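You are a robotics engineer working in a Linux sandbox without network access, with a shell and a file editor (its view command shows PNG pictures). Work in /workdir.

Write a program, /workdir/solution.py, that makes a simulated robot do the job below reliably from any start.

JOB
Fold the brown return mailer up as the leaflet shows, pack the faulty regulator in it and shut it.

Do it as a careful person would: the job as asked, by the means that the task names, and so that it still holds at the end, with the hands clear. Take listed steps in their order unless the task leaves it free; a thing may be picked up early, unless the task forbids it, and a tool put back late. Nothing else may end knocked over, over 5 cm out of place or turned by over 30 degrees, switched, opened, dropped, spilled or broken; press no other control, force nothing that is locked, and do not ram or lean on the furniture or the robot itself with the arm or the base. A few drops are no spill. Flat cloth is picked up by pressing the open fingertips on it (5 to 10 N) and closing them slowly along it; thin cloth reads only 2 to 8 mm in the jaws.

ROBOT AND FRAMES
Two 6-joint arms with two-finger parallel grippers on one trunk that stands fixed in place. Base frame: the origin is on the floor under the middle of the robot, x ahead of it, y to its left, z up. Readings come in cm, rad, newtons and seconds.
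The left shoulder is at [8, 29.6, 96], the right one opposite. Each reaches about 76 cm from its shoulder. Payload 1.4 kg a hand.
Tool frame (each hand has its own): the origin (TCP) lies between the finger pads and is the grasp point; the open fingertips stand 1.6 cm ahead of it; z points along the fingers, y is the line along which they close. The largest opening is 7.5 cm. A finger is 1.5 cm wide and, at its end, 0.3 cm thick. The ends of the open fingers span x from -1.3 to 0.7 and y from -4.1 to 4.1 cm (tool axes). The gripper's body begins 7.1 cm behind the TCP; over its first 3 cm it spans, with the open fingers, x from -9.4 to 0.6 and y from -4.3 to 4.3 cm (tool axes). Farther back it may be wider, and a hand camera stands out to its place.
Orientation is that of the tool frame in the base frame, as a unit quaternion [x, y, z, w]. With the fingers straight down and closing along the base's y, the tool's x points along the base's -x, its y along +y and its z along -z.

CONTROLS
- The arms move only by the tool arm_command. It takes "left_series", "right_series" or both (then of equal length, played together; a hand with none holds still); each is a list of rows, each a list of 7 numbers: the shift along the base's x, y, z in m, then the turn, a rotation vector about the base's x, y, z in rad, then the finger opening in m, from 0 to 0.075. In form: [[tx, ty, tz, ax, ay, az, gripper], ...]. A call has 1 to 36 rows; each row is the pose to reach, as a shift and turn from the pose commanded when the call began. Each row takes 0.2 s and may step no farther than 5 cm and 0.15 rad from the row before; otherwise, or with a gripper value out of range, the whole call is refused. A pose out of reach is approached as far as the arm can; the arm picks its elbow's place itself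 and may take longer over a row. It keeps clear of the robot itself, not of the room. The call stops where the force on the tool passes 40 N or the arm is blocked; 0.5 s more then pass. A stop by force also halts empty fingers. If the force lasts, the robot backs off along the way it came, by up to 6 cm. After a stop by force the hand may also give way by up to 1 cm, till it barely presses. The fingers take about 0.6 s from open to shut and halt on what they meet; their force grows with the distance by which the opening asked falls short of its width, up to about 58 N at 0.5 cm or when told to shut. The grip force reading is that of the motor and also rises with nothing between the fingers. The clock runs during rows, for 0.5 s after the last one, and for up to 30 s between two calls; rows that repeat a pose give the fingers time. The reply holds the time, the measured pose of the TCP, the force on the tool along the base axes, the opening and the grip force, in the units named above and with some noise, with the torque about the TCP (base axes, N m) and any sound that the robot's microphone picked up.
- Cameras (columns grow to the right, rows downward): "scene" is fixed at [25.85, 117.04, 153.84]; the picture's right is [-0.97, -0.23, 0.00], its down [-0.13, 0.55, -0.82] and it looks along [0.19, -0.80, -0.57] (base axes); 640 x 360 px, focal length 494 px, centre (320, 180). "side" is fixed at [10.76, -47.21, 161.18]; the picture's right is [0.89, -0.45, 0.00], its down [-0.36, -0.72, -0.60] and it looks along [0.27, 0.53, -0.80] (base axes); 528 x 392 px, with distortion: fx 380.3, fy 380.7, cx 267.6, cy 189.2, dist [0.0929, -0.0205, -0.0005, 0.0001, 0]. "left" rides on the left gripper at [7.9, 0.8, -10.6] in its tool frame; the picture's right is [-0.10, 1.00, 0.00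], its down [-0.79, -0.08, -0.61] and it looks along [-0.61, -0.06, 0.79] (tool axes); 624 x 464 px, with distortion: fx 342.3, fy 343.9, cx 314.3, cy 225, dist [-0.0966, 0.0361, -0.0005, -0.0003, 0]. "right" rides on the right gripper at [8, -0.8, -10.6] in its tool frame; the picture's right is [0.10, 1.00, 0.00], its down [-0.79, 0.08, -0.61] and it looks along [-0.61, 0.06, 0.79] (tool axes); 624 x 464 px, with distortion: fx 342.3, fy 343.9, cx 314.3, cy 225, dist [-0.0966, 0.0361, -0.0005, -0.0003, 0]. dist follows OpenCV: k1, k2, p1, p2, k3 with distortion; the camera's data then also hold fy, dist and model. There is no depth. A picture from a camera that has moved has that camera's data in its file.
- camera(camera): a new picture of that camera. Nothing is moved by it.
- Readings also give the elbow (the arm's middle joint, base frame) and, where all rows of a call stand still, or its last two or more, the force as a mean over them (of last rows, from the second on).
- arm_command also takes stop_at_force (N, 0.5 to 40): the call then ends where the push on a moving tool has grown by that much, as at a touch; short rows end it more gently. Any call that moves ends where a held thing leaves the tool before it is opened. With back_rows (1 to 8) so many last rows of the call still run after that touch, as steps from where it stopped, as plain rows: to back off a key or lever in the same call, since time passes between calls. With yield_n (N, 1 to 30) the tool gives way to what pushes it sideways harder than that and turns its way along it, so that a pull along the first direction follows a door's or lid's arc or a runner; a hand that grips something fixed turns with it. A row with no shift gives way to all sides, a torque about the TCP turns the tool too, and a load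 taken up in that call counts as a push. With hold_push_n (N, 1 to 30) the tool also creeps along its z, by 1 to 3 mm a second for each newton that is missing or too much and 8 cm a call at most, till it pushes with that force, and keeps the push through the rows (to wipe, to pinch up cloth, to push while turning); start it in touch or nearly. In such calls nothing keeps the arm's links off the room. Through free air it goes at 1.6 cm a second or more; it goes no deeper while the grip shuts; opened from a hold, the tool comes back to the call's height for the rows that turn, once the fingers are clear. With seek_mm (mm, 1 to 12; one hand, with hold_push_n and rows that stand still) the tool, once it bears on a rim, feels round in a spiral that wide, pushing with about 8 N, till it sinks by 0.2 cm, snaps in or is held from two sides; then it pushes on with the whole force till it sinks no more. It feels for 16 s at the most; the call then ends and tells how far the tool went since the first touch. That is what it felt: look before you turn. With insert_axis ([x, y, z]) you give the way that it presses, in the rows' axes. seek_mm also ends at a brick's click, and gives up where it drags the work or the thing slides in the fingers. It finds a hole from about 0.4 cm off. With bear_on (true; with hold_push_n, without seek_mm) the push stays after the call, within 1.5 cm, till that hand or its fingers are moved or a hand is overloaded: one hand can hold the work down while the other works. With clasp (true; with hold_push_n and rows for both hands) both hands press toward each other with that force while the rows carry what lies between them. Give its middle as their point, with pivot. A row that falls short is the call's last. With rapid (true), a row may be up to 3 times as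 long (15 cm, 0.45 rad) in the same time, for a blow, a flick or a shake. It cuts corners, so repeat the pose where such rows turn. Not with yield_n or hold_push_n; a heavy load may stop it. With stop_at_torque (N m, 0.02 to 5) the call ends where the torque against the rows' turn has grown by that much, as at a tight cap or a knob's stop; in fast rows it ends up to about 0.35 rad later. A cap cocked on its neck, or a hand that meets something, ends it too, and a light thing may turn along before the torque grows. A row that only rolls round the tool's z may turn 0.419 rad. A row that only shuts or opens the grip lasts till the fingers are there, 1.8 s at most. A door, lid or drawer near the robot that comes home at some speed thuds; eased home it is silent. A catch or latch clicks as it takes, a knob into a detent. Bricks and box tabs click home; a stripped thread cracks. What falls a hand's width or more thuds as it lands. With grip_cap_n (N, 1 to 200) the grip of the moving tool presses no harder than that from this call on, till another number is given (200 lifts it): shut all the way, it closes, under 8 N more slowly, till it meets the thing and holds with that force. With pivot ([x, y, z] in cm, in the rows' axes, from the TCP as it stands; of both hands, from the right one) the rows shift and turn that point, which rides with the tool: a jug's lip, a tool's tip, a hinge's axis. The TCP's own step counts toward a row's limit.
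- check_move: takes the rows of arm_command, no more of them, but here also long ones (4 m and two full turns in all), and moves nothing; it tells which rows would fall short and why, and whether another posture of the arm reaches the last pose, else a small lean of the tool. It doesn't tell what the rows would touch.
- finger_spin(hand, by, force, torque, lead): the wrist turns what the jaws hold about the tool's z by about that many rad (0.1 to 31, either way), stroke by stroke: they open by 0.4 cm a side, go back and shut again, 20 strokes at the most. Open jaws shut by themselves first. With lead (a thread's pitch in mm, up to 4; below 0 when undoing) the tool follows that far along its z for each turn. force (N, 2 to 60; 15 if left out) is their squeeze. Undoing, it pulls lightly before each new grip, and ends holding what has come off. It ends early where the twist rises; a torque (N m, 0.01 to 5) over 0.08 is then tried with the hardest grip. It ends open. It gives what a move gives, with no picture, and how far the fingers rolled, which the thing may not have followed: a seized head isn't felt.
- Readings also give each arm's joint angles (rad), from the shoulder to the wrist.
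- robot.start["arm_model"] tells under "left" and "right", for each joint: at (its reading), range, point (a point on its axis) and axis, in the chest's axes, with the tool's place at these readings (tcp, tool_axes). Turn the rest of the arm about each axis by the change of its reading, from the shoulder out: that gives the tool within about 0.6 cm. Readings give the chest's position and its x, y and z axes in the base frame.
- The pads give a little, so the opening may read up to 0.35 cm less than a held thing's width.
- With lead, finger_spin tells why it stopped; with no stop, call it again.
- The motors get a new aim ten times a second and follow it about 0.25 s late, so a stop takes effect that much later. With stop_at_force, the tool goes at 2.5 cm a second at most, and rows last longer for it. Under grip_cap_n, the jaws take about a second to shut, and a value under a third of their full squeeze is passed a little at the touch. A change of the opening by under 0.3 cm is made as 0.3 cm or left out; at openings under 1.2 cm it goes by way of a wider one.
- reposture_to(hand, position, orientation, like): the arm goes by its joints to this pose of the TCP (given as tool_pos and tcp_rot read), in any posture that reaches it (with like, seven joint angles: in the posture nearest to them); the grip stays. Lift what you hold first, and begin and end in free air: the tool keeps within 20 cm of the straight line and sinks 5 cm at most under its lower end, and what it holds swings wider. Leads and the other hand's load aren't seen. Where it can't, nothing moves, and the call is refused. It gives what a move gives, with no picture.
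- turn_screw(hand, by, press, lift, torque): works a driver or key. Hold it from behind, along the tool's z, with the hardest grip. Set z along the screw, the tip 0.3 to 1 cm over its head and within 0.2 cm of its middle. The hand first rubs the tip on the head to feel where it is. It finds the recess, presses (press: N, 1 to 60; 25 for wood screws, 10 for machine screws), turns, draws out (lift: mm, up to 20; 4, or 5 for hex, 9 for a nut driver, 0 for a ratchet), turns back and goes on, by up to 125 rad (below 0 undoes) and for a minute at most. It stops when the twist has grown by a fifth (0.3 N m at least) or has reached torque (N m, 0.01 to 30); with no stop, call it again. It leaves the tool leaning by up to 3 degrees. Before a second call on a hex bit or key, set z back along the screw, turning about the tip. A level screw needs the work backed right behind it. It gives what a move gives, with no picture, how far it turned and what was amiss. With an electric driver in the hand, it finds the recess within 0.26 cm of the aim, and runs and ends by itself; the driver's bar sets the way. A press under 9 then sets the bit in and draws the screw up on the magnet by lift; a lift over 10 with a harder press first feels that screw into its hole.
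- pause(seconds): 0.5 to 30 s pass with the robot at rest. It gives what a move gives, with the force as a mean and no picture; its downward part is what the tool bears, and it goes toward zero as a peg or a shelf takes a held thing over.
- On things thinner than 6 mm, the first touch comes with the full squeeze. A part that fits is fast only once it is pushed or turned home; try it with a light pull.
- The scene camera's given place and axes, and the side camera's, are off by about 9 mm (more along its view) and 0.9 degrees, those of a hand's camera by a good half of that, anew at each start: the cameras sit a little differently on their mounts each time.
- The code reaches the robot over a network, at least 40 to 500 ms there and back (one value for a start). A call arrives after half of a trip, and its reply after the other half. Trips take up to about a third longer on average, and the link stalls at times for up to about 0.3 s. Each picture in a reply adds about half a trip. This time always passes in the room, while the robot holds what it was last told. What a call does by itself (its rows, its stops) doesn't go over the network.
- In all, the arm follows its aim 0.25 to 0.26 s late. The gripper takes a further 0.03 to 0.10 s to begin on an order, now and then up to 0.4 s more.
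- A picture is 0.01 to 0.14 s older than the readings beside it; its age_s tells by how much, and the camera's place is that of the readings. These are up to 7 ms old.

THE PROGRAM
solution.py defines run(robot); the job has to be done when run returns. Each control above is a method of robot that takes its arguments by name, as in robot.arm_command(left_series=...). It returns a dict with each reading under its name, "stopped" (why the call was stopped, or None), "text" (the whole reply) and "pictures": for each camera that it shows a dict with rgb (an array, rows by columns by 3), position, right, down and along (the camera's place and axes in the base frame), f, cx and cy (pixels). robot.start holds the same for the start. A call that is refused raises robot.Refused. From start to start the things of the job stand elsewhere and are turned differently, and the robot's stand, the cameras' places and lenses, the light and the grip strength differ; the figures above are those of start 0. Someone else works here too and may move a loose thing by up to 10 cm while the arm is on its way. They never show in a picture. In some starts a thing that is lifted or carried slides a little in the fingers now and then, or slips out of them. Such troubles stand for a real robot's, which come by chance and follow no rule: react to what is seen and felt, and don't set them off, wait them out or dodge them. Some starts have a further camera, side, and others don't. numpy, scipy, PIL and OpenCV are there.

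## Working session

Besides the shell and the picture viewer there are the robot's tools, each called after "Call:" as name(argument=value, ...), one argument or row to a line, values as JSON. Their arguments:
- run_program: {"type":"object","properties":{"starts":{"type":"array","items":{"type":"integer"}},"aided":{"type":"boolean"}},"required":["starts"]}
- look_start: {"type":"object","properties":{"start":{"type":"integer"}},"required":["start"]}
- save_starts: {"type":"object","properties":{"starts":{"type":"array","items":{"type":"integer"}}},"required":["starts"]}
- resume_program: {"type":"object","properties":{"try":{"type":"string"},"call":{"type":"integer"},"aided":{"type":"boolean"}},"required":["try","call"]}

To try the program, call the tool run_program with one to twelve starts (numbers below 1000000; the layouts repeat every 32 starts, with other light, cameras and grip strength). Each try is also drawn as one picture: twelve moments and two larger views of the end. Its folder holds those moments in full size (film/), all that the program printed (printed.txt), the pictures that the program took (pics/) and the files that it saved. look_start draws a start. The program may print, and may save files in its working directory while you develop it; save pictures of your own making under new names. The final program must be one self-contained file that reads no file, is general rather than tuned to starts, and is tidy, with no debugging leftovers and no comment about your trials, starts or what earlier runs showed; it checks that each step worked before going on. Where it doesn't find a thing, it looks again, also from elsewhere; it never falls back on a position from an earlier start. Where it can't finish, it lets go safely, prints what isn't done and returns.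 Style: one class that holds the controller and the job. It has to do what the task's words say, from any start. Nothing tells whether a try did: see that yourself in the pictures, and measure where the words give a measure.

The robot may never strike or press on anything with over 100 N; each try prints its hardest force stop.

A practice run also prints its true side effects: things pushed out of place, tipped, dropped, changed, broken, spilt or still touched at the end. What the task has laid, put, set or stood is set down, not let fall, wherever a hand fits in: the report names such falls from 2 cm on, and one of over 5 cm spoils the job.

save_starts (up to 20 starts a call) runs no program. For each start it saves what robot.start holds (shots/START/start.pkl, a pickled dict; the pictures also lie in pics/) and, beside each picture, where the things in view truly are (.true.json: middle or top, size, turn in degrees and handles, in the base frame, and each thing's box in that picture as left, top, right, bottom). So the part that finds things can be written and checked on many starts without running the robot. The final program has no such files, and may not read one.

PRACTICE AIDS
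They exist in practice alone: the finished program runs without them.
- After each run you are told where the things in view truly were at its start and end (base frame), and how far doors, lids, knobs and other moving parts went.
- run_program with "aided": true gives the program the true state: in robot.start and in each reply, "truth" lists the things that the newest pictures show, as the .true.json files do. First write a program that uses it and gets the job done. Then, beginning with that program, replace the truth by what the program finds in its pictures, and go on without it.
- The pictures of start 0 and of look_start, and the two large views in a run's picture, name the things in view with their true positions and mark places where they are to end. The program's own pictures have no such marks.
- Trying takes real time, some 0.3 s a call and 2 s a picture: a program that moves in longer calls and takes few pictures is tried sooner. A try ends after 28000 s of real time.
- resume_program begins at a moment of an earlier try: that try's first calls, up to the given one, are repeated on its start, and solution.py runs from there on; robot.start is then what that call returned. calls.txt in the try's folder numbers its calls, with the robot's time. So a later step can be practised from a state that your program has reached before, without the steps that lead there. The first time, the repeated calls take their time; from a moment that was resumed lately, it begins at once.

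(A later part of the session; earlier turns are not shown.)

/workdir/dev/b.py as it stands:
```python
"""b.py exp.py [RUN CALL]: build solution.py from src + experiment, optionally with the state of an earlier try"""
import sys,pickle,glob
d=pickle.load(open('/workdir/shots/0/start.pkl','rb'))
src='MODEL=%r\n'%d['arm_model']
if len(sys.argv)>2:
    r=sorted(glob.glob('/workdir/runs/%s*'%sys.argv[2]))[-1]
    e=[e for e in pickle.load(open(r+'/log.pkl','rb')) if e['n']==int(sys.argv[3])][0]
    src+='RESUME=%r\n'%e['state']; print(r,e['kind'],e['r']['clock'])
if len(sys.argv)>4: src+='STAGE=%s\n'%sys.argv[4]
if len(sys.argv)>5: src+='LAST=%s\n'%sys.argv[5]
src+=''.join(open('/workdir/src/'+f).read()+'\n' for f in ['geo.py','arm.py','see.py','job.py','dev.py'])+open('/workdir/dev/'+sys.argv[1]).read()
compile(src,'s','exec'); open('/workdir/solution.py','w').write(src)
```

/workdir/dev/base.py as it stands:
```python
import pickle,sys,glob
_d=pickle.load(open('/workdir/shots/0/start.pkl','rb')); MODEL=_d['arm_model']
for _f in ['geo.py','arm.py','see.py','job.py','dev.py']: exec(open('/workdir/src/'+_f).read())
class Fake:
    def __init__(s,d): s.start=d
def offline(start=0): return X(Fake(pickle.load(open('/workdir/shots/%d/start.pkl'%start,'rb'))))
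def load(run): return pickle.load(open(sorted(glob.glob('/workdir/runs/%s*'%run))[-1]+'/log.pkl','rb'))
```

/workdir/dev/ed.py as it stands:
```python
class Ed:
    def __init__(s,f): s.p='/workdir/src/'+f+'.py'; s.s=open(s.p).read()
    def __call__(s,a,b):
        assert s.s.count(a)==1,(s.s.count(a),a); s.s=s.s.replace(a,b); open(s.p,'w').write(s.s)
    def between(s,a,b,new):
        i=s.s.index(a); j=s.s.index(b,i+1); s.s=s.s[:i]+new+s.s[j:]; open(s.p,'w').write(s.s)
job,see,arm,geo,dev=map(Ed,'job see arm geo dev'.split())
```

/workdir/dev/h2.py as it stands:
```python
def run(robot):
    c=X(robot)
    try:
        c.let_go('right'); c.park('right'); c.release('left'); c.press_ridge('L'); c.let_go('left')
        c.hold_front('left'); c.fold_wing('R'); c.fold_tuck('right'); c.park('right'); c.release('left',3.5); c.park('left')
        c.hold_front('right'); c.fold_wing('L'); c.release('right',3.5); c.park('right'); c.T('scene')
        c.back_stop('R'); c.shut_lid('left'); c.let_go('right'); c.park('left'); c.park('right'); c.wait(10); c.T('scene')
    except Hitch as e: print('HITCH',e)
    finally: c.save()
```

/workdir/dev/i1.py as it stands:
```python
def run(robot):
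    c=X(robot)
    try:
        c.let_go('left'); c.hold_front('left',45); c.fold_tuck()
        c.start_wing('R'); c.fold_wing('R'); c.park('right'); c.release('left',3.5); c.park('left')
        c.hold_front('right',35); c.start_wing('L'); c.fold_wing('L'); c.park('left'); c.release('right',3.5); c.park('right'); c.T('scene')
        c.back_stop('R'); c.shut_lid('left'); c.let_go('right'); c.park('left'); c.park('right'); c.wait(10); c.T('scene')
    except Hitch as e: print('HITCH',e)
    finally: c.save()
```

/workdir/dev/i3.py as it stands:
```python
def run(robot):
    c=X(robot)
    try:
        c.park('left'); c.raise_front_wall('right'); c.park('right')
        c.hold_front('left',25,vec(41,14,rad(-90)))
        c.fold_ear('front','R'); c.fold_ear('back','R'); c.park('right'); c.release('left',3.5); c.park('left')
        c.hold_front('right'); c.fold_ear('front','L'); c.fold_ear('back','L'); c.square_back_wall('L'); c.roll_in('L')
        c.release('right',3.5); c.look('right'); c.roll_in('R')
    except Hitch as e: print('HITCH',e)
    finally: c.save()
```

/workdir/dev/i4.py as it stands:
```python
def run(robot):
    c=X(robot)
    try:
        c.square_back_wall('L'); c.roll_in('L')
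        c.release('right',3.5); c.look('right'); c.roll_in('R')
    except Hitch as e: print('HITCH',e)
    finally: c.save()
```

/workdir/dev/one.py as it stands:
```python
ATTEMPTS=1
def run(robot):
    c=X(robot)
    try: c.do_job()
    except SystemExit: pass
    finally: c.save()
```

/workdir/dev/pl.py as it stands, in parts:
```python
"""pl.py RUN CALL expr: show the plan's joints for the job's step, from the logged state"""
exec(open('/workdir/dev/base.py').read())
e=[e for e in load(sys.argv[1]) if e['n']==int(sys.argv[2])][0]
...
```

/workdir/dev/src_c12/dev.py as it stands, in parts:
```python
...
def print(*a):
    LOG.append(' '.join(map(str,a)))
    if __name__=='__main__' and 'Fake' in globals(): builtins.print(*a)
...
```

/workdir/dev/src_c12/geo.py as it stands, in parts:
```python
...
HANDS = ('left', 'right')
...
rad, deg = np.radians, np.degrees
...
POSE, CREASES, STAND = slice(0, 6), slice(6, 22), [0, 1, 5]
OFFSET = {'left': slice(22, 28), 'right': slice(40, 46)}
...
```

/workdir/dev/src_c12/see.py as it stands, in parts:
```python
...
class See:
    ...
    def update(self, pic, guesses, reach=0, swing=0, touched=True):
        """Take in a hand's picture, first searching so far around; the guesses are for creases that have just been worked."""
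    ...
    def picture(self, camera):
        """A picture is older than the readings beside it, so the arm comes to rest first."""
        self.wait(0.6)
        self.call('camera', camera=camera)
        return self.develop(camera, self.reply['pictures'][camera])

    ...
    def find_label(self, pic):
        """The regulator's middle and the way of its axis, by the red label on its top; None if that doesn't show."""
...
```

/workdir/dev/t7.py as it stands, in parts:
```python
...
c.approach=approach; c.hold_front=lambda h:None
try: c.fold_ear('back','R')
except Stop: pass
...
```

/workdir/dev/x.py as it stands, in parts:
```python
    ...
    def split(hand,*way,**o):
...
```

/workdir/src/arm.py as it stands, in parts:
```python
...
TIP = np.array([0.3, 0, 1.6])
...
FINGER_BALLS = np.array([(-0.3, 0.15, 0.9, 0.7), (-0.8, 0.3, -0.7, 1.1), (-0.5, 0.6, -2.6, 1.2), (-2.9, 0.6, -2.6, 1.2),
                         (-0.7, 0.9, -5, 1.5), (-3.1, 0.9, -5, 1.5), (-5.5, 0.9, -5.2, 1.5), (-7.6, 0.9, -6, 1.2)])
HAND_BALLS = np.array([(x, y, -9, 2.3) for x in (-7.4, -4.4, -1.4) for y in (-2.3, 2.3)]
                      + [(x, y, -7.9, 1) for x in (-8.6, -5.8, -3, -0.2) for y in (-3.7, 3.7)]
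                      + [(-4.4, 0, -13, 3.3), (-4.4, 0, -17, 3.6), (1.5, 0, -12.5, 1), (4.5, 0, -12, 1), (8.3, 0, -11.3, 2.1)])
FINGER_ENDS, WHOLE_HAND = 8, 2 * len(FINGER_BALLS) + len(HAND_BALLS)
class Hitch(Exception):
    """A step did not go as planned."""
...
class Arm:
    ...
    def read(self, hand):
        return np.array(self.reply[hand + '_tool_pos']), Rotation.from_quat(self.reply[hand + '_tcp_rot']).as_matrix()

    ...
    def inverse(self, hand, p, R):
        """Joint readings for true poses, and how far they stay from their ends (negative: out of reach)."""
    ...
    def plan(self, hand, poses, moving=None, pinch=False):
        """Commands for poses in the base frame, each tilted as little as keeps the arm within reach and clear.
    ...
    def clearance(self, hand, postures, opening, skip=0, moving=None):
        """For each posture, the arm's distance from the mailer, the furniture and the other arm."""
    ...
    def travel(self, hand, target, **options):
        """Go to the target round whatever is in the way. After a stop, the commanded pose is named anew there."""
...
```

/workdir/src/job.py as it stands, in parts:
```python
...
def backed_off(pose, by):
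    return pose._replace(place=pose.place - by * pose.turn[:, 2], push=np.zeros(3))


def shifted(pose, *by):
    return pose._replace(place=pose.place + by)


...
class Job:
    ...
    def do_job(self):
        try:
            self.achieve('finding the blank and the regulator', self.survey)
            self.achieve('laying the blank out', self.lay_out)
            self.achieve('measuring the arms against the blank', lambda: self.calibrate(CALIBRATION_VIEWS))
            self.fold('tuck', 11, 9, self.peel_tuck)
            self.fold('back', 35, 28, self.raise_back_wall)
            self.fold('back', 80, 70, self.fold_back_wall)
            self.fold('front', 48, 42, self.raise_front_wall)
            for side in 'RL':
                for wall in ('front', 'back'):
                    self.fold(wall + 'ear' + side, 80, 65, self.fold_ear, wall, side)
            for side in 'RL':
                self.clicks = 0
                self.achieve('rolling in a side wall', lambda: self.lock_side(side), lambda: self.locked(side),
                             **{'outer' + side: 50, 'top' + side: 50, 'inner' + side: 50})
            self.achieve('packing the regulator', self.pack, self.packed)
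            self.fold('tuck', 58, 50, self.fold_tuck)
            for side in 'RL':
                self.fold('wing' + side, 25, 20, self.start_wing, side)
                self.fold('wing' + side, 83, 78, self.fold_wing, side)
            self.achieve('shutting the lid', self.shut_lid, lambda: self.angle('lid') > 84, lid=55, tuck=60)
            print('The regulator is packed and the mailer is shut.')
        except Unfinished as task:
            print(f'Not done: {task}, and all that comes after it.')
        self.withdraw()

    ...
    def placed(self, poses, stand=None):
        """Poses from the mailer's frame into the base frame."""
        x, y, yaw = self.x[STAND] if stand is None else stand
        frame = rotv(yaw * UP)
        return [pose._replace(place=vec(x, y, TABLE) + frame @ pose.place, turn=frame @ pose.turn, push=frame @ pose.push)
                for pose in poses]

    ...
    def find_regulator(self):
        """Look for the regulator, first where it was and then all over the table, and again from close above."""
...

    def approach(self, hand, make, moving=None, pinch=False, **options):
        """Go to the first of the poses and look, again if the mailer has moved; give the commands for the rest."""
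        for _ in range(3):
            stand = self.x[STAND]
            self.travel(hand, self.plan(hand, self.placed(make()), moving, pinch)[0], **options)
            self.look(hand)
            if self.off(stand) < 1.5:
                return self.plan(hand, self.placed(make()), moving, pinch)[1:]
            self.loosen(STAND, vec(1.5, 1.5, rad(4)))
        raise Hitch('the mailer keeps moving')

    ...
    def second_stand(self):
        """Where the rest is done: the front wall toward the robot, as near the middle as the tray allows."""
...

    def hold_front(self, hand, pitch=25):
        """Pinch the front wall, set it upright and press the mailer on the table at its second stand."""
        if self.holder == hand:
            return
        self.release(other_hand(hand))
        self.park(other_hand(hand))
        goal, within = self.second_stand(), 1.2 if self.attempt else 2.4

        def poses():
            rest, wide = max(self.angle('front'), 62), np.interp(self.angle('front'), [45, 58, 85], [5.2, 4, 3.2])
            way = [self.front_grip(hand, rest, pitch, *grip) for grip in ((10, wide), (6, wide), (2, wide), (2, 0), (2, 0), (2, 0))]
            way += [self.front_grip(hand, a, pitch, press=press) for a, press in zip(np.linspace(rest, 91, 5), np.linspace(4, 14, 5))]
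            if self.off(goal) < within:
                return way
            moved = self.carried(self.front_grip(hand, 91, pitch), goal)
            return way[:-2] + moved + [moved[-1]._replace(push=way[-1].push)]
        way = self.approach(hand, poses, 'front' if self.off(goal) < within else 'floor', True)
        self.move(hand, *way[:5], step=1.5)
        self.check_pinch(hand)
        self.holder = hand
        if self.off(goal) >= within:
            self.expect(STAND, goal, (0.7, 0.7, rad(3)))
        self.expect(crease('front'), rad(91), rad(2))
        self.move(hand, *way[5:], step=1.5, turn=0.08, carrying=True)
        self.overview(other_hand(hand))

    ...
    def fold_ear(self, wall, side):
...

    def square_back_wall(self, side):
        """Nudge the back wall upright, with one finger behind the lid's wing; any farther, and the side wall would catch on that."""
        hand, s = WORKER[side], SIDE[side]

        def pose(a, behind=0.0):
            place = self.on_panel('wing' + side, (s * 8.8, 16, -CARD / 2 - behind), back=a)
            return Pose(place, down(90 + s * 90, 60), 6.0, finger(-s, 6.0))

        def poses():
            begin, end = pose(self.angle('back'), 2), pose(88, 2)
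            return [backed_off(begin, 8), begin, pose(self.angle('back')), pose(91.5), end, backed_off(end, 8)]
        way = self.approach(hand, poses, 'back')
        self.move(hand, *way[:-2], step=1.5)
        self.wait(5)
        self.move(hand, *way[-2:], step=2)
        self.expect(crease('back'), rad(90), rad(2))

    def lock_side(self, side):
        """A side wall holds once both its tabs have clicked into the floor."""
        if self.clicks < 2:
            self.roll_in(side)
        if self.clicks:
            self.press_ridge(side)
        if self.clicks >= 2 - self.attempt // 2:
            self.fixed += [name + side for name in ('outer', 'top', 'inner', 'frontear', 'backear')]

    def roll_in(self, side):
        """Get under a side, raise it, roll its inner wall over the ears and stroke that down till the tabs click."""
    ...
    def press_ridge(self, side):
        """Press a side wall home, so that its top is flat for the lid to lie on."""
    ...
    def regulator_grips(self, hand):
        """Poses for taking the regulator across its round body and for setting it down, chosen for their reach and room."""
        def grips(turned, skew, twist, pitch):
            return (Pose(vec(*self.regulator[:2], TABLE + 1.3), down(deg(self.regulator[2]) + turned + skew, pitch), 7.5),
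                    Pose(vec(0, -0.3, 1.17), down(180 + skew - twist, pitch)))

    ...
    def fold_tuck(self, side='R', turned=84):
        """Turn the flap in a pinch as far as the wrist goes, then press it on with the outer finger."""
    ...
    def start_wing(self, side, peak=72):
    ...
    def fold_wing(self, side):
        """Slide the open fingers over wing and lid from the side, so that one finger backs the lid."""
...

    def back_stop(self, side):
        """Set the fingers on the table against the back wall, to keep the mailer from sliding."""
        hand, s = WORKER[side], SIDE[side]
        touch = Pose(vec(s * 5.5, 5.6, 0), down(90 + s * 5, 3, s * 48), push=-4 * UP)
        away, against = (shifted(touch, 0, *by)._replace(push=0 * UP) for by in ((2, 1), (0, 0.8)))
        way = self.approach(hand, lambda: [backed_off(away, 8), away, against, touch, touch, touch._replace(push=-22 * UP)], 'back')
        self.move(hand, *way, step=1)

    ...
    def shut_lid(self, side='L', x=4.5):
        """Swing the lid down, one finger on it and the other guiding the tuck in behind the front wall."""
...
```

```bash
cd /workdir && cat > dev/mc.py <<'E'
"""reach of each step over the arm offsets and stands of earlier tries, mixed at random"""
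exec(open('/workdir/dev/base.py').read())
import os,collections
if not os.path.exists('/workdir/dev/mc.pkl'):
    offs,goals=[],{}
    for d in sorted(glob.glob('/workdir/runs/0[7-9]*')):
        if not os.path.exists(d+'/log.pkl'): continue
        L=pickle.load(open(d+'/log.pkl','rb'))
        if not L or L[0]['n']>1: continue
        st=pickle.loads(L[-1]['state']); del L
        if st.get('stage',0)<9: continue
        offs+=[st['x'][OFFSET[h]] for h in HANDS]; goals[int(d.split('start')[1])%32]=st['edge'],st['tray']
    pickle.dump((offs,goals),open('/workdir/dev/mc.pkl','wb'))
offs,goals=pickle.load(open('/workdir/dev/mc.pkl','rb')); sd=np.std(offs,0); builtins.print(len(offs),len(goals),'sd',deg(sd))
L=load('094_start46'); first={}
for e in L:
    st=pickle.loads(e['state'])
    if 'approach' in e['stack'] and e['kind']=='pic':
        first.setdefault((st['stage'],e['stack'][e['stack'].index('approach')+1]),(e['state'],e['r']))
del L
STEPS={(8,'fold_ear'):"fold_ear('front','R')",(9,'fold_ear'):"fold_ear('back','R')",(10,'fold_ear'):"fold_ear('front','L')",(11,'fold_ear'):"fold_ear('back','L')",
(12,'square_back_wall'):"square_back_wall('R')",(12,'roll_in'):"roll_in('R')",(13,'roll_in'):"roll_in('L')",(12,'press_ridge'):"press_ridge('R')",(13,'press_ridge'):"press_ridge('L')",(15,'fold_tuck'):'fold_tuck()',
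(16,'start_wing'):"start_wing('R')",(17,'fold_wing'):"fold_wing('R')",(18,'start_wing'):"start_wing('L')",(19,'fold_wing'):"fold_wing('L')",(20,'back_stop'):"back_stop('R')",(20,'shut_lid'):'shut_lid()',
(10,'hold_front'):"hold_front('right')",(12,'hold_front'):"hold_front('left',35)",(13,'hold_front'):"hold_front('right',35)",(15,'hold_front'):"hold_front('left',45)",(18,'hold_front'):"hold_front('right',35)"}
class Stop(Exception): pass
rng=np.random.default_rng(0); c=offline(0)
def approach(hand,make,moving=None,pinch=False,**o):
    try:
        W=c.plan(hand,c.placed(make()),moving,pinch)
        m=min(float(c.inverse(hand,p,R)[1]) for p,R,g in W) if 0 else None
        x=c.x.copy(); c.x[OFFSET[hand]]=0; m=min(float(c.inverse(hand,p,R)[1]) for p,R,g in W); c.x=x
    except Hitch: m=-1
    raise Stop((c.planned[0],c.planned[1],m))
for key,expr in STEPS.items():
    if sys.argv[2:] and key[1] not in sys.argv[2:]: continue
    res=[]
    for k in range(int(sys.argv[1])):
        c=offline(0) if k==0 else c
        c.__dict__.update(pickle.loads(first[key][0])); c.reply={**c.reply,**first[key][1]}
        c.approach=approach; c.clearance=lambda h,q,*a:np.full(len(q),9.)
        for f in ('withdraw','park','release','hold_front','square_back_wall','back_stop'):
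            if f!=key[1]: setattr(c,f,lambda *a:None)
        c.holder=None; lay=list(goals)[k%len(goals)]; c.edge,c.tray=goals[lay]
        for h in HANDS: c.x[OFFSET[h]]=rng.normal(0,sd*1.1)
        g=c.second_stand(); c.x[STAND]=g+rng.normal(0,(1.1,1.1,rad(3)))+(0.5,0,0)
        try: eval('c.'+expr)
        except Stop as s: res.append((*s.args[0],lay))
    r=np.array(res); bad=r[(r[:,1]<.02)|(r[:,2]<0)]
    builtins.print('%-26s'%expr,'tilt50/95/max',np.percentile(r[:,0],[50,95,100]).round(),'margin',np.percentile(r[:,1],[0,5,50]),'cmd',np.percentile(r[:,2],[0,5,50]),'bad',len(bad),bad[:8,3].astype(int),flush=True)
E
time python3 dev/mc.py 96
```

```text
60 22 sd [1.35 0.43 0.39 2.29 1.29 2.42]
fold_ear('front','R')      tilt50/95/max [0. 0. 0.] margin [0.48 0.57 0.71] cmd [0.48 0.57 0.71] bad 0 []
   plan right backearR tilt 22 margin 0.13 gap 9.0 0 20
   plan right backearR tilt 22 margin 0.18 gap 9.0 0 20
   plan right backearR tilt 22 margin 0.21 gap 9.0 0 20
fold_ear('back','R')       tilt50/95/max [ 0. 12. 22.] margin [0.1  0.11 0.21] cmd [0.1  0.12 0.22] bad 0 []
fold_ear('front','L')      tilt50/95/max [0. 0. 0.] margin [0.27 0.34 0.48] cmd [0.27 0.34 0.48] bad 0 []
fold_ear('back','L')       tilt50/95/max [ 0.  5. 12.] margin [0.13 0.16 0.48] cmd [0.13 0.16 0.48] bad 0 []
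square_back_wall('R')      tilt50/95/max [ 0.  1. 12.] margin [0.12 0.15 0.51] cmd [0.12 0.15 0.51] bad 0 []
   plan right outerR tilt 17 margin 0.14 gap 9.0 0 41
roll_in('R')               tilt50/95/max [ 0.  4. 17.] margin [0.09 0.13 0.79] cmd [0.09 0.13 0.79] bad 0 []
roll_in('L')               tilt50/95/max [0. 0. 0.] margin [0.52 0.57 0.62] cmd [0.52 0.57 0.63] bad 0 []
press_ridge('R')           tilt50/95/max [ 0.  5. 12.] margin [0.12 0.16 0.77] cmd [0.11 0.16 0.77] bad 0 []
press_ridge('L')           tilt50/95/max [0. 0. 0.] margin [0.79 0.86 0.94] cmd [0.78 0.85 0.92] bad 0 []
fold_tuck()                tilt50/95/max [0. 4. 7.] margin [0.03 0.07 0.15] cmd [0.06 0.08 0.17] bad 0 []
start_wing('R')            tilt50/95/max [0. 0. 0.] margin [0.54 0.59 0.64] cmd [0.54 0.58 0.64] bad 0 []
fold_wing('R')             tilt50/95/max [0. 0. 0.] margin [0.13 0.29 0.34] cmd [0.14 0.29 0.34] bad 0 []
start_wing('L')            tilt50/95/max [0. 0. 0.] margin [0.22 0.34 0.44] cmd [0.22 0.34 0.43] bad 0 []
   plan left lid tilt 17 margin 0.13 gap 9.0 0 30
   plan left lid tilt 17 margin 0.09 gap 9.0 0 30
   plan left lid tilt 17 margin 0.12 gap 9.0 0 30
   plan left lid tilt 17 margin 0.11 gap 9.0 0 30
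   plan left lid tilt 17 margin 0.09 gap 9.0 0 30
   plan left lid tilt 17 margin 0.12 gap 9.0 0 30
   plan left lid tilt 22 margin 0.08 gap 9.0 0 30
   plan left lid tilt 17 margin 0.10 gap 9.0 0 30
   plan left lid tilt 17 margin 0.11 gap 9.0 0 30
   plan left lid tilt 17 margin 0.11 gap 9.0 0 30
   plan left lid tilt 17 margin 0.11 gap 9.0 0 30
   plan left lid tilt 17 margin 0.11 gap 9.0 0 30
   plan left lid tilt 17 margin 0.09 gap 9.0 0 30
   plan left lid tilt 17 margin 0.11 gap 9.0 0 30
   plan left lid tilt 17 margin 0.09 gap 9.0 0 30
fold_wing('L')             tilt50/95/max [ 8. 17. 22.] margin [0.08 0.09 0.12] cmd [0.08 0.09 0.12] bad 0 []
   plan right back tilt 17 margin 0.17 gap 9.0 0 6
   plan right back tilt 17 margin 0.14 gap 9.0 0 6
   plan right back tilt 17 margin 0.16 gap 9.0 0 6
   plan right back tilt 17 margin 0.15 gap 9.0 0 6
   plan right back tilt 17 margin 0.20 gap 9.0 0 6
back_stop('R')             tilt50/95/max [ 4. 13. 17.] margin [0.1  0.12 0.2 ] cmd [0.09 0.13 0.19] bad 0 []
shut_lid()                 tilt50/95/max [0. 4. 8.] margin [0.11 0.12 0.17] cmd [0.11 0.11 0.17] bad 0 []
hold_front('right')        tilt50/95/max [ 0.  5. 12.] margin [0.1  0.17 0.91] cmd [0.11 0.19 0.9 ] bad 0 []
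   plan left floor tilt 16 margin 0.04 gap 9.0 0 25
hold_front('left',35)      tilt50/95/max [ 0.  0. 16.] margin [0.04 0.13 0.24] cmd [0.04 0.13 0.24] bad 0 []
hold_front('right',35)     tilt50/95/max [0. 0. 0.] margin [0.7  0.84 0.95] cmd [0.7  0.84 0.95] bad 0 []
hold_front('left',45)      tilt50/95/max [0. 0. 0.] margin [0.54 0.63 0.74] cmd [0.54 0.62 0.73] bad 0 []
hold_front('right',35)     tilt50/95/max [0. 0. 0.] margin [0.65 0.85 0.96] cmd [0.65 0.85 0.96] bad 0 []
real	0m49.481s
user	0m46.015s
sys	0m2.432s
```

```bash
cd /workdir && bash dev/l.sh 094_start55 14 14 | cut -c1-170; bash dev/l.sh 094_start52 14 14 | cut -c1-170; sed -n '/def find_regulator/,/def overview/p' src/job.py; grep -n "def " src/see.py
```

```text
== 14 packing the regulator 303
#307 r (41.7 11.5 -83) err(-0.6 0.4 0.3)  | front=90 960/11 85%260 s4 
#311 r (41.9 11.4 -83) err(-0.4 0.3 0.2)  |  792/5 86%366 s7 f0.66
#317 reg [ 57.54  -7.62 136.1 ] [1.33 2.1 ] ([58.2, -8.5, 76.0], -45.0, 0)
   plan right None tilt 8 margin 0.17 gap -0.4 0 1
   label None [57.54 -7.62  2.38]
#326 reg [ 57.57  -7.92 135.21] [1.32 2.1 ] ([58.2, -8.5, 76.0], -45.0, 0)
   plan right None tilt 8 margin 0.15 gap -0.6 0 1
   label [69.42 -3.29 -3.  ] [57.57 -7.92  2.36]
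#335 reg [ 57.61  -7.71 136.62] [1.33 2.11] ([58.2, -8.5, 76.0], -45.0, 0)
   plan right None tilt 8 margin 0.19 gap -0.4 0 1
   label None [57.61 -7.71  2.38]
#344 reg [ 57.7   -7.89 136.08] [1.34 2.11] ([58.2, -8.5, 76.0], -45.0, 0)
Trouble while packing the regulator: the regulator keeps moving
   at #344 pack
#348 l (42.0 11.3 -83) err(-0.3 0.2 0.3)  |  617/6 84%352 s6 f0.67
#352 r (42.0 11.3 -83) err(-0.3 0.2 0.3)  |  805/12 86%355 s2 f0.61
#358 reg [ 57.6   -7.84 135.4 ] [1.32 2.1 ] ([58.2, -8.5, 76.0], -45.0, 0)
   plan right None tilt 8 margin 0.15 gap -0.5 0 1
   label [71.25 -2.37  1.2 ] [57.6  -7.84  2.36]
#367 reg [ 57.68  -8.03 135.93] [1.32 2.11] ([58.2, -8.5, 76.0], -45.0, 0)
   plan right None tilt 8 margin 0.18 gap -0.4 0 1
   label None [57.68 -8.03  2.37]
#376 reg [ 57.66  -7.94 136.29] [1.33 2.09] ([58.2, -8.5, 76.0], -45.0, 0)
   plan right None tilt 8 margin 0.19 gap -0.4 0 1
   label None [57.66 -7.94  2.38]
#385 reg [ 57.69  -8.01 136.56] [1.32 2.11] ([58.2, -8.5, 76.0], -45.0, 0)
Trouble while packing the regulator: the regulator keeps moving
   at #385 pack
#389 l (42.0 11.4 -83) err(-0.3 0.3 0.3)  |  615/4 84%357 s5 f0.64
#393 r (42.0 11.3 -83) err(-0.3 0.2 0.3)  |  792/8 87%358 s1 f0.64
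#399 reg [ 57.66  -7.95 136.83] [1.32 2.11] ([58.2, -8.5, 76.0], -45.0, 0)
   plan right None tilt 8 margin 0.22 gap -0.2 0 1
   label [57.62 -8.54  2.33] [57.66 -7.95  2.39]
   plan right None tilt 0 margin 0.20 gap -1.4 1 9
   grip 5.08
#407 peek r   F [ 3.34 -6.27  0.  ] w 5.08
#415 reg [41.65 11.02 69.68] [1.33 2.11] ([42.1, 11.0, 75.9], 71.0, 0)
== 14 packing the regulator 311
#315 r (41.9 12.8 -83) err(0.3 -1.1 -1.4)  | front=91 751/7 93%211 s4 
#319 r (42.1 12.7 -83) err(0.5 -1.2 -1.2)  |  792/12 85%371 s5 f0.67
#325 reg [ 60.24 -13.56 124.73] [1.33 2.11] ([60.0, -11.6, 76.0], 126.0, 0)
   label [ 60.31 -13.98   2.18] [ 60.24 -13.56   2.18]
   plan right None tilt 0 margin 0.33 gap -0.3 7 9
   grip 5.06
#333 peek r tilt 1  F [ 5.06 -8.97  0.7 ] w 5.06
  #334 ['the right forearm leant on something, up to 5 N']
  #335 ['the right forearm leant on something, up to 5 N']
#341 reg [42.26 12.54 78.28] [1.31 2.09] ([41.8, 13.2, 75.9], -101.0, 0)
    def find_regulator(self):
        """Look for the regulator, first where it was and then all over the table, and again from close above."""
        for place in ([] if self.regulator is None else [self.regulator[:2]]) + list(SEARCH_PLACES):
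            hand = 'right' if place[1] < 30 else 'left'
            try:
                pic = self.look_from_afar(hand, vec(*place, TABLE + 2), 36)
                self.note_table_edge(pic)
                found = self.find_label(pic)
                if found is not None:
                    found = self.find_label(self.look_from_afar(hand, vec(*found[:2], LABEL_HEIGHT), 22, pitch=-8))
            except Hitch:
                continue
            if found is not None:
                self.regulator = found
                self.obstacles['regulator'] = vec(*found[:2] - 4, TABLE), vec(*found[:2] + 4, TABLE + 3.8)
                self.compare_regulator()  # DEV
                return
        raise Hitch('the regulator is not to be seen')

    def overview(self, hand, target=(0, 2, 5), **guesses):
8:def lattice(*axes):
12:def sample(image, pixels):
17:def find_fingertip(rgb, pixel, reach=36, zoom=4):
37:    def start_estimate(self):
49:    def expect(self, index, value, spread):
57:    def loosen(self, index, spread):
60:    def view(self, pic, x=None):
73:    def bare_table(self, view, rays):
79:    def develop(self, camera, pic):
106:    def search(self, pic, middle, reach, swing):
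126:    def overlap(self, pic, x):
133:    def edge_model(self, pic, view, frames, x):
167:    def edge_rows(self, pic, view, J_view, frames, x, panel, local, across):
179:    def edge_strength(self, pic, pixel, across, kind, offsets):
181:        def at(name, shift):
192:    def edges_found(self, pic, x, slack):
200:    def fit(self, pic, x, rounds=(24, 16, 10, 6, 4, 3)):
228:    def seat_camera(self, hand, pic):
230:        def pixels(x):
247:    def moved_on(self, hand):
256:    def support(self, pic, x, names, angles):
262:    def scan(self, pic, x, name, guess):
268:    def likeliest(self, pic, names):
275:    def track(self, pic, guesses, stand, least=0):
296:    def update(self, pic, guesses, reach=0, swing=0, touched=True):
312:    def picture(self, camera):
318:    def look(self, hand, **guesses):
324:    def look_from_afar(self, hand, target, distance=34, swing=0, pitch=8, roll=0):
338:    def note_table_edge(self, pic):
348:    def find_label(self, pic):
```

```bash
cd /workdir && sed -n '1,7p;310,362p' src/see.py; python3 dev/mont.py 094_start55 3 520 317 320 329 361 402 415
```

```text
PLAY_SIZE = rad(np.array([.15, .15, .15, .4, .5, .5]))
CAMERA, SIGHT = np.array([8, 0, -10.6]), unit([-0.35, 0, 0.94])
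EDGE_PLACES = np.arange(16, 44, 0.5)
LABEL_HEIGHT = TABLE + 3.1
FINGER_CORNER = np.array([[0.7, -3.87, 1.4], [0.7, 3.87, 1.4]])


        return score > (0.3 if swing > 90 else 0.1) and self.track(pic, guesses, stand, 150)

    def picture(self, camera):
        """A picture is older than the readings beside it, so the arm comes to rest first."""
        self.wait(0.6)
        self.call('camera', camera=camera)
        return self.develop(camera, self.reply['pictures'][camera])

    def look(self, hand, **guesses):
        found = self.update(self.picture(hand), guesses)
        self.compare(hand, guesses)  # DEV
        if not found:
            raise Hitch('the mailer is not as expected')

    def look_from_afar(self, hand, target, distance=34, swing=0, pitch=8, roll=0):
        """Point a hand's camera at a place, as nearly from this side and distance as the arm can."""
        out = target[:2] - self.arm[hand]['point'][0, :2]
        changes = lattice([0, -20, 20, -40, 40], np.arange(0, 50, 7), [0, -15, 15], [0, -5, 5, 10])
        views = changes[np.argsort(np.linalg.norm(changes / (2, 1, 1, 0.4), axis=1))] + (swing, pitch, roll, distance)
        R = np.array([down(deg(np.arctan2(out[1], out[0])) + view[0], *view[1:3]) for view in views])
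        p = target - R @ CAMERA - views[:, 3:] * (R @ SIGHT)
        q, margin = self.inverse(hand, p, R)
        usable = np.flatnonzero((margin > 0.2) & (self.clearance(hand, q, 7.5) > 3))
        if not len(usable):
            raise Hitch('no place to look from')
        self.travel(hand, (*self.aim_for(hand, p[usable[0]], R[usable[0]], np.zeros(3), np.zeros(3)), 7.5))
        return self.picture(hand)

    def note_table_edge(self, pic):
        """Count for each x of EDGE_PLACES along how much of it the picture shows table ahead and something else behind."""
        spots = lattice(EDGE_PLACES, np.arange(-36, 56), [TABLE]).reshape(len(EDGE_PLACES), -1, 3)
        table = np.clip((0.25 - pic['brown']) / 0.1, -1, 1) * (1 - pic['hidden'])
        ahead, behind = (sample(table, project(pic, self.view(pic)[0], spots + (shift, 0, 0))) for shift in (1, -1))
        clear = inland((spots[..., :2] - self.x[:2]) @ rotv(self.x[5] * UP)[:2, :2]) == 0
        self.edge_votes += (np.maximum(np.minimum(ahead, -behind), 0) * clear).sum(1)
        if self.tray is None and self.edge_votes.max() > 5:
            self.edge = EDGE_PLACES[np.convolve(self.edge_votes, [1, 2, 3, 2, 1], 'same').argmax()]

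    def find_label(self, pic):
        """The regulator's middle and the way of its axis, by the red label on its top; None if that doesn't show."""
        red, green, blue = np.moveaxis(np.log(cv2.GaussianBlur(pic['rgb'].astype(np.float32), (0, 0), 1) + 6), -1, 0)
        mask = cv2.morphologyEx((red + blue - 2 * green > 0.25).astype(np.uint8), cv2.MORPH_CLOSE, np.ones((5, 5), np.uint8))
        count, labels, stats, _ = cv2.connectedComponentsWithStats(mask)
        view = self.view(pic)[0]
        for i in 1 + np.argsort(-stats[1:, 4])[:8]:
            rays = rays_of(pic, view, np.argwhere(labels == i)[:, ::-1])
            spots = view[1][:2] + rays[:, :2] * (LABEL_HEIGHT - view[1][2]) / np.minimum(rays[:, 2:], -1e-3)
            middle, (variances, axes) = spots.mean(0), np.linalg.eigh(np.cov(spots.T, bias=True))
            width, length = np.sqrt(12 * np.maximum(variances, 0))
            self.label = width, length  # DEV
            if self.edge < middle[0] < self.edge + 48 and abs(middle[1]) < 55 and 0.7 < width < 2 and 1.5 < length < 3.2:
                return np.r_[middle, np.arctan2(axes[1, 1], axes[0, 1])]
        return None
6 (1560, 772)
```

View /workdir/dev/m.png

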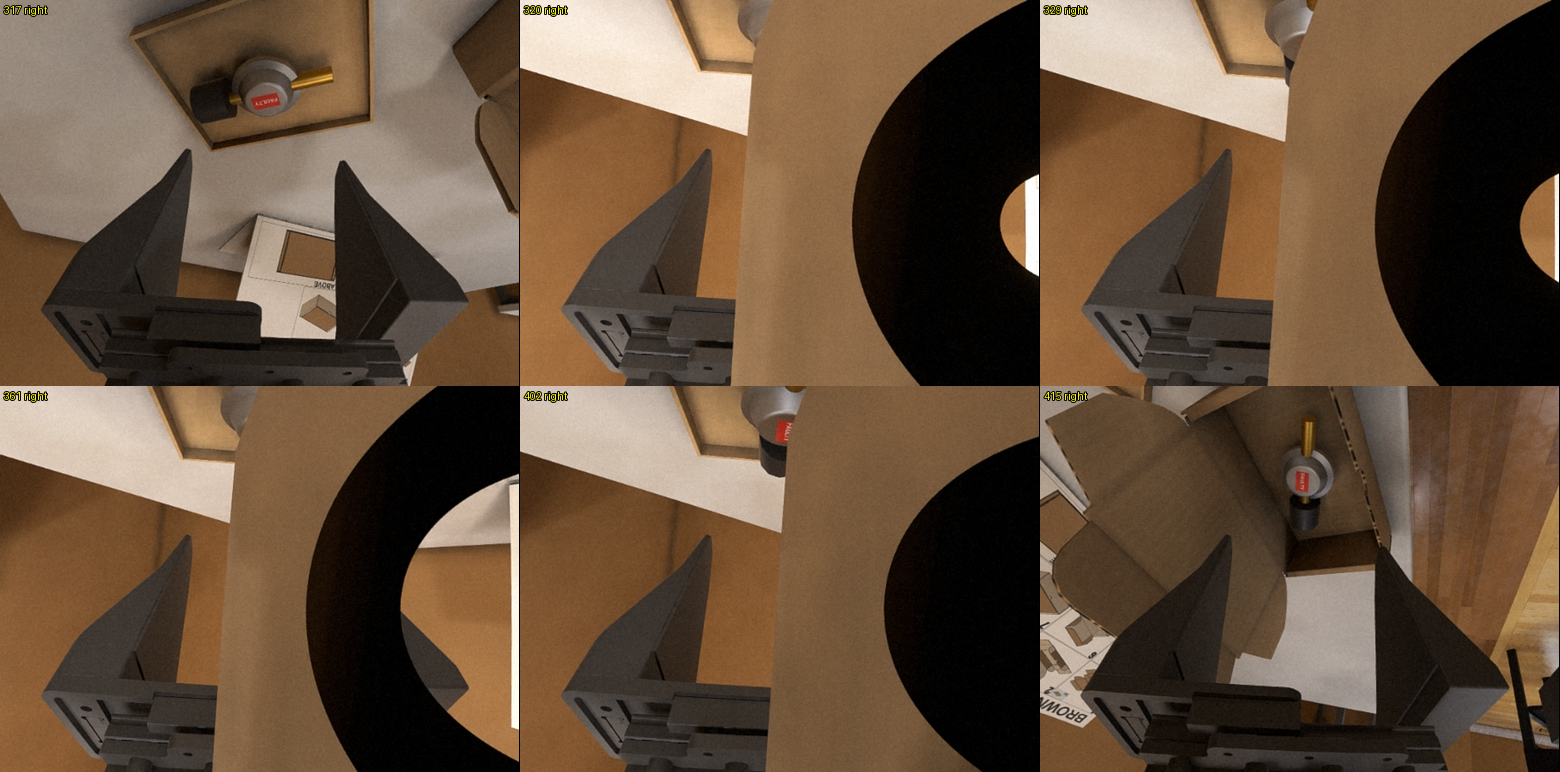

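```bash
cd /workdir && python3 - <<'E'
exec(open('/workdir/dev/ed.py').read())
job.between("            take, put = grips(*choice)\n","        return grips(*max(","""            take, put = grips(*choice)
            poses = [take, backed_off(take, 8), *self.placed([put, shifted(put, 0, -1, 6.5)])]
            q, margin = self.inverse(hand, np.array([p.place - p.turn @ TIP for p in poses]), np.array([p.turn for p in poses]))
            gaps = [self.clearance(hand, *where).min() for where in ((q[2:], 6.5, FINGER_ENDS), (q, 6.5, WHOLE_HAND), (q[:2], 7.5, FINGERS))]
            reach = np.interp(margin.min(), [-1, 0.14, 0.3], [-2.3, 0, 0.02])
            if 'SHOW' in globals(): SHOW.append((reach + np.minimum(gaps, (1, 3, 3)) @ (0.15, 0.06, 0.06) - 0.004 * choice[2], *choice, margin.min(), *gaps))  # DEV
            return reach + np.minimum(gaps, (1, 3, 3)) @ (0.15, 0.06, 0.06) - 0.004 * choice[2]
""")
arm("FINGER_ENDS, WHOLE_HAND = 8, 2 * len(FINGER_BALLS) + len(HAND_BALLS)","FINGER_ENDS, FINGERS, WHOLE_HAND = 8, 2 * len(FINGER_BALLS), 2 * len(FINGER_BALLS) + len(HAND_BALLS)")
job.between("        for _ in range(3):\n            take, put = self.regulator_grips(hand)","        del self.obstacles['regulator']\n        over","""        unmoved = False
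        for _ in range(3):
            (take, put), aimed = self.regulator_grips(hand), self.regulator[:2]
            self.travel(hand, self.plan(hand, [backed_off(take, 8)], None, True)[0])
            found = self.find_label(self.picture(hand))
            print('   label', found, self.regulator)  # DEV
            if unmoved or found is not None and np.linalg.norm(found[:2] - aimed) < 1.2:
                break
            self.find_regulator()
            unmoved = np.linalg.norm(self.regulator[:2] - aimed) < 1
        else:
            raise Hitch('the regulator keeps moving')
""")
job("poses = [shifted(take, 0, 0, height) for height in (3, 0)] + [shifted(","poses = [backed_off(take, 3), take, shifted(")
E
cat > dev/t9.py <<'E'
exec(open('/workdir/dev/base.py').read())
for run,n in (('094_start55',317),('094_start52',325),('094_start63',319)):
    e=[e for e in load(run) if e['n']==n][0]
    c=offline(0); c.__dict__.update(pickle.loads(e['state'])); c.reply={**c.reply,**e['r']}
    SHOW=[]; c.regulator_grips('right'); builtins.print(run); builtins.print(np.array(sorted(SHOW)[::-1][:5]))
E
python3 dev/t9.py; grep -n "backed_off(take, 3)" src/job.py
```

```text
094_start55
[[ -0.01 180.    12.    20.    40.     0.6    0.09   0.6    0.  ]
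 [ -0.04 180.    12.    20.    30.     0.29  -0.11  -0.11   0.66]
 [ -0.09 180.     0.    10.    40.     0.15   0.05   0.5   -1.57]
 [ -0.15 180.     0.    20.    40.     0.15  -0.06   0.5   -1.57]
 [ -0.18 180.    25.    20.    30.     0.52  -1.22  -1.22   2.23]]
094_start52
[[  0.03 180.    12.    20.    40.     0.38   0.1    0.14   1.15]
 [ -0.2  180.    12.    10.    40.     0.38  -1.2   -1.2    1.15]
 [ -0.21 180.    25.    20.    40.     0.76  -1.59  -1.59   3.12]
 [ -0.22 180.    12.    20.    30.     0.11  -0.62  -0.62   0.83]
 [ -0.25 180.    25.    20.    30.     0.37  -1.74  -1.74   4.75]]
094_start63
[[  0.35 180.   -25.     0.    40.     0.48  -0.04   2.6    3.18]
 [  0.33 180.   -25.    10.    40.     0.48  -0.04   3.81   3.18]
 [  0.29 180.   -25.    20.    40.     0.48  -0.04   4.91   3.18]
 [  0.22 180.   -25.     0.    30.     0.63  -0.26   1.05   5.17]
 [  0.22 180.   -25.    20.    30.     0.63  -0.36   2.53   5.17]]
692:        poses = [backed_off(take, 3), take, shifted(take, 0, 0, 1 if inside else 3)._replace(opening=0)]
```

```bash
cd /workdir && sed -i "/if 'SHOW' in globals()/d" src/job.py && python3 dev/b.py one.py 094_start55 303 14 14
```

```text
/workdir/runs/094_start55 move 828.6
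```

Call:
resume_program(
  try="094_start55",
  call=303,
  aided=true,
)

```text
start 55: the program ran to its end; ended at 888 s after 30 calls; force stops 0; side effects: none; picture: runs/095_start55/film.png
truly, at the start (base frame, cm): brown return mailer middle [49.2, 24.4, 74.1], turned -77.0 degrees; faulty regulator middle [58.2, -8.5, 76.0], turned -45.0 degrees; brown return mailer inside top [49.6, 24.5, 74.3], turned -77.0 degrees; brown return mailer front wall middle [41.1, 22.6, 74.1], turned to 0.0 degrees (shut 90.0, open 0.0); brown return mailer left front ear middle [38.7, 33.8, 74.1], turned to -0.0 degrees (shut 90.0, open 0.0); brown return mailer right front ear middle [43.8, 11.4, 74.1], turned to -0.0 degrees (shut 90.0, open 0.0); brown return mailer left outer wall middle [46.5, 36.1, 74.1], turned to -0.0 degrees (shut 90.0, open 0.0); brown return mailer left wall top middle [45.8, 39.0, 74.1], turned to 0.0 degrees (shut 90.0, open 0.0); brown return mailer left inner wall middle [45.2, 41.9, 74.1], turned to 0.0 degrees (shut 90.0, open 0.0); brown return mailer right outer wall middle [51.8, 12.7, 74.1], turned to -0.0 degrees (shut 90.0, open 0.0); brown return mailer back wall middle [57.3, 26.3, 74.1], turned to -0.0 degrees (shut 90.0, open 0.0); brown return mailer right wall top middle [52.5, 9.8, 74.1], turned to 0.0 degrees (shut 90.0, open 0.0); brown return mailer left back ear middle [54.6, 37.4, 74.1], turned to 0.0 degrees (shut 90.0, open 0.0); brown return mailer right inner wall middle [53.2, 7.0, 74.1], turned to 0.0 degrees (shut 90.0, open 0.0); brown return mailer right back ear middle [59.7, 15.1, 74.1], turned to 0.0 degrees (shut 90.0, open 0.0); brown return mailer lid middle [65.2, 28.1, 74.1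], turned to -0.0 degrees (shut 90.0, open 0.0)
truly, at the end (base frame, cm): brown return mailer middle [42.3, 11.1, 74.1], turned -83.0 degrees; faulty regulator middle [42.7, 11.5, 75.9], turned 75.0 degrees; brown return mailer inside top [42.7, 11.2, 74.3], turned -83.0 degrees; brown return mailer tuck flap middle [48.2, 11.8, 92.6], turned to 18.1 degrees (shut 90.0, open 0.0); brown return mailer lid middle [48.4, 11.8, 84.9], turned to -2.9 degrees (shut 90.0, open 0.0); brown return mailer right wall top middle [43.4, 2.1, 79.4], turned to 92.8 degrees (shut 90.0, open 0.0); brown return mailer front wall middle [36.7, 10.5, 76.8], turned to 89.8 degrees (shut 90.0, open 0.0); brown return mailer right lid wing middle [49.6, 1.8, 85.1], turned to 0.3 degrees (shut 90.0, open 0.0); brown return mailer right front ear middle [40.2, 1.8, 76.7], turned to 89.5 degrees (shut 90.0, open 0.0); brown return mailer right inner wall middle [43.3, 2.5, 76.8], turned to 86.5 degrees (shut 90.0, open 0.0); brown return mailer right outer wall middle [43.4, 1.8, 76.8], turned to 89.5 degrees (shut 90.0, open 0.0); brown return mailer left wall top middle [41.3, 20.1, 79.5], turned to 89.0 degrees (shut 90.0, open 0.0); brown return mailer left lid wing middle [47.2, 21.9, 85.1], turned to 0.2 degrees (shut 90.0, open 0.0); brown return mailer right back ear middle [46.6, 2.5, 76.7], turned to 89.5 degrees (shut 90.0, open 0.0); brown return mailer back wall middle [48.0, 11.8, 76.8], turned to 89.1 degrees (shut 90.0, open 0.0); brown return mailer left front ear middle [38.1, 19.7, 76.7], turned to 89.8 degrees (shut 90.0, open 0.0)
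truly, parts that move: brown return mailer front wall turns from 90 (shut) to 0 (open) degrees: 0 at the start, 0 to 94.8 on the way, 89.8 at the end; brown return mailer left front ear turns from 90 (shut) to 0 (open) degrees: -0 at the start, -0 to 167.2 on the way, 89.8 at the end; brown return mailer right front ear turns from 90 (shut) to 0 (open) degrees: -0 at the start, -0 to 157.8 on the way, 89.5 at the end; brown return mailer left outer wall turns from 90 (shut) to 0 (open) degrees: -0 at the start, -0.1 to 90.5 on the way, 89.5 at the end; brown return mailer left wall top turns from 90 (shut) to 0 (open) degrees: 0 at the start, 0 to 99 on the way, 89 at the end; brown return mailer left inner wall turns from 90 (shut) to 0 (open) degrees: 0 at the start, 0 to 111 on the way, 90.2 at the end; brown return mailer right outer wall turns from 90 (shut) to 0 (open) degrees: -0 at the start, -0 to 90.5 on the way, 89.5 at the end; brown return mailer back wall turns from 90 (shut) to 0 (open) degrees: -0 at the start, -0 to 155.6 on the way, 89.1 at the end
14 333 #333 reg [42.2  11.53 73.93] [1.32 2.11] ([42.7, 11.5, 75.9], 75.0, 0)
```

```bash
cd /workdir && cat runs/095*/log.txt | cut -c1-150; python3 dev/b.py one.py 094_start63 335 15 15
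```

```text
== 14 packing the regulator 303
#307 r (41.8 11.5 -83) err(-0.5 0.4 0.1)  | front=90 frontearL!(90)=96 956/7 81%281 s6 
#311 r (41.9 11.4 -83) err(-0.4 0.3 0.1)  | frontearL!(90)=96 801/4 81%399 s7 f0.71
#317 reg [ 57.61  -7.61 135.42] [1.32 2.08] ([58.2, -8.5, 76.0], -45.0, 0)
   label [57.99 -8.2   2.39] [57.61 -7.61  2.36]
   plan right None tilt 0 margin 0.53 gap -0.4 7 9
   grip 5.08
#325 peek r tilt 2  F [ 4.09 -6.04  1.  ] w 5.08
  #326 ['the right forearm leant on something, up to 6 N']
#333 reg [42.2  11.53 73.93] [1.32 2.11] ([42.7, 11.5, 75.9], 75.0, 0)
/workdir/runs/094_start63 pic 828.2
```

Call:
resume_program(
  try="094_start63",
  call=335,
  aided=true,
)

```text
start 63: the program ran to its end; ended at 888 s after 22 calls; force stops 0; side effects: rp mailer front is still touched; picture: runs/096_start63/film.png
truly, at the start (base frame, cm): brown return mailer middle [46.9, 12.7, 74.1], turned -75.0 degrees; faulty regulator middle [40.1, -25.2, 76.0], turned 173.0 degrees; brown return mailer inside top [47.3, 12.8, 74.3], turned -75.0 degrees; brown return mailer right front ear middle [42.1, -0.5, 74.1], turned to -0.0 degrees (shut 90.0, open 0.0); brown return mailer left front ear middle [36.0, 21.6, 74.1], turned to -0.0 degrees (shut 90.0, open 0.0); regulator tray middle [40.5, -25.3, 74.7], turned 173.0 degrees; brown return mailer front wall middle [39.0, 10.5, 74.1], turned to 0.0 degrees (shut 90.0, open 0.0); brown return mailer right inner wall middle [51.7, -4.5, 74.1], turned to 0.0 degrees (shut 90.0, open 0.0); brown return mailer right wall top middle [50.9, -1.7, 74.1], turned to 0.0 degrees (shut 90.0, open 0.0); brown return mailer right outer wall middle [50.1, 1.2, 74.1], turned to -0.0 degrees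 (shut 90.0, open 0.0); brown return mailer left outer wall middle [43.7, 24.3, 74.1], turned to -0.0 degrees (shut 90.0, open 0.0); brown return mailer left wall top middle [42.9, 27.2, 74.1], turned to 0.0 degrees (shut 90.0, open 0.0); brown return mailer left inner wall middle [42.2, 30.0, 74.1], turned to 0.0 degrees (shut 90.0, open 0.0); brown return mailer left back ear middle [51.8, 26.0, 74.1], turned to 0.0 degrees (shut 90.0, open 0.0); brown return mailer right back ear middle [57.9, 3.9, 74.1], turned to 0.0 degrees (shut 90.0, open 0.0); brown return mailer back wall middle [55.0, 14.9, 74.1], turned to -0.0 degrees (shut 90.0, open 0.0)
truly, at the end (base frame, cm): brown return mailer middle [43.5, 11.3, 74.1], turned -85.0 degrees; faulty regulator middle [44.2, 10.7, 75.9], turned -84.0 degrees; brown return mailer inside top [43.9, 11.3, 74.3], turned -85.0 degrees; brown return mailer front wall middle [37.9, 10.8, 76.8], turned to 90.8 degrees (shut 90.0, open 0.0); brown return mailer left front ear middle [39.5, 20.0, 76.6], turned to 89.5 degrees (shut 90.0, open 0.0); brown return mailer left inner wall middle [42.7, 19.9, 76.8], turned to 87.5 degrees (shut 90.0, open 0.0); brown return mailer left wall top middle [42.7, 20.3, 79.4], turned to 91.8 degrees (shut 90.0, open 0.0); brown return mailer left outer wall middle [42.6, 20.6, 76.8], turned to 89.5 degrees (shut 90.0, open 0.0); brown return mailer left back ear middle [45.9, 20.6, 76.7], turned to 89.5 degrees (shut 90.0, open 0.0); brown return mailer back wall middle [49.1, 11.8, 76.8], turned to 89.4 degrees (shut 90.0, open 0.0); brown return mailer right front ear middle [41.1, 2.1, 76.6], turned to 89.5 degrees (shut 90.0, open 0.0); brown return mailer right inner wall middle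 [44.2, 2.7, 76.8], turned to 86.1 degrees (shut 90.0, open 0.0); brown return mailer lid middle [49.2, 11.8, 84.9], turned to -0.4 degrees (shut 90.0, open 0.0); brown return mailer right wall top middle [44.2, 2.3, 79.4], turned to 93.1 degrees (shut 90.0, open 0.0); brown return mailer left lid wing middle [48.4, 21.9, 85.1], turned to 0.1 degrees (shut 90.0, open 0.0); brown return mailer right outer wall middle [44.3, 2.0, 76.8], turned to 89.5 degrees (shut 90.0, open 0.0)
truly, parts that move: brown return mailer right front ear turns from 90 (shut) to 0 (open) degrees: -0 at the start, -0 to 154.1 on the way, 89.5 at the end; brown return mailer left front ear turns from 90 (shut) to 0 (open) degrees: -0 at the start, -0 to 166.3 on the way, 89.5 at the end; brown return mailer front wall turns from 90 (shut) to 0 (open) degrees: 0 at the start, 0 to 96.2 on the way, 90.8 at the end; brown return mailer right inner wall turns from 90 (shut) to 0 (open) degrees: 0 at the start, 0 to 111.2 on the way, 86.1 at the end; brown return mailer right wall top turns from 90 (shut) to 0 (open) degrees: 0 at the start, 0 to 98.2 on the way, 93.1 at the end; brown return mailer right outer wall turns from 90 (shut) to 0 (open) degrees: -0 at the start, -0 to 90.2 on the way, 89.5 at the end; brown return mailer left outer wall turns from 90 (shut) to 0 (open) degrees: -0 at the start, -0 to 90.5 on the way, 89.5 at the end; brown return mailer left wall top turns from 90 (shut) to 0 (open) degrees: 0 at the start, 0 to 98.2 on the way, 91.8 at the end
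15 357 #357 r (43.1 10.1 -87) err(-0.4 -1.2 -2.4)  | lid=1 tuck=68 406/15 93%230 s3 f0.49
```

```bash
cd /workdir && cat runs/096*/log.txt | cut -c1-150; python3 dev/b.py one.py 094_start47 263 12 12
```

```text
== 15 folding the crease "tuck" 335
#339 l (43.5 9.9 -87) err(-0.0 -1.4 -1.5) lid -2 |  767/26 90%174 s19 
   pinch 0.22
#344 r (43.2 9.7 -88) err(-0.2 -1.6 -2.1)  |  593/68 82%286 s5 f0.44
#347 r (43.1 9.8 -88) err(-0.3 -1.5 -2.1)  |  0/0 77%42 s0 
   pinch 0.2
#353 peek r  tuck 120 F [-0.19  0.21  5.9 ] w 3.22
#357 r (43.1 10.1 -87) err(-0.4 -1.2 -2.4)  | lid=1 tuck=68 406/15 93%230 s3 f0.49
/workdir/runs/094_start47 pic 670.0
```

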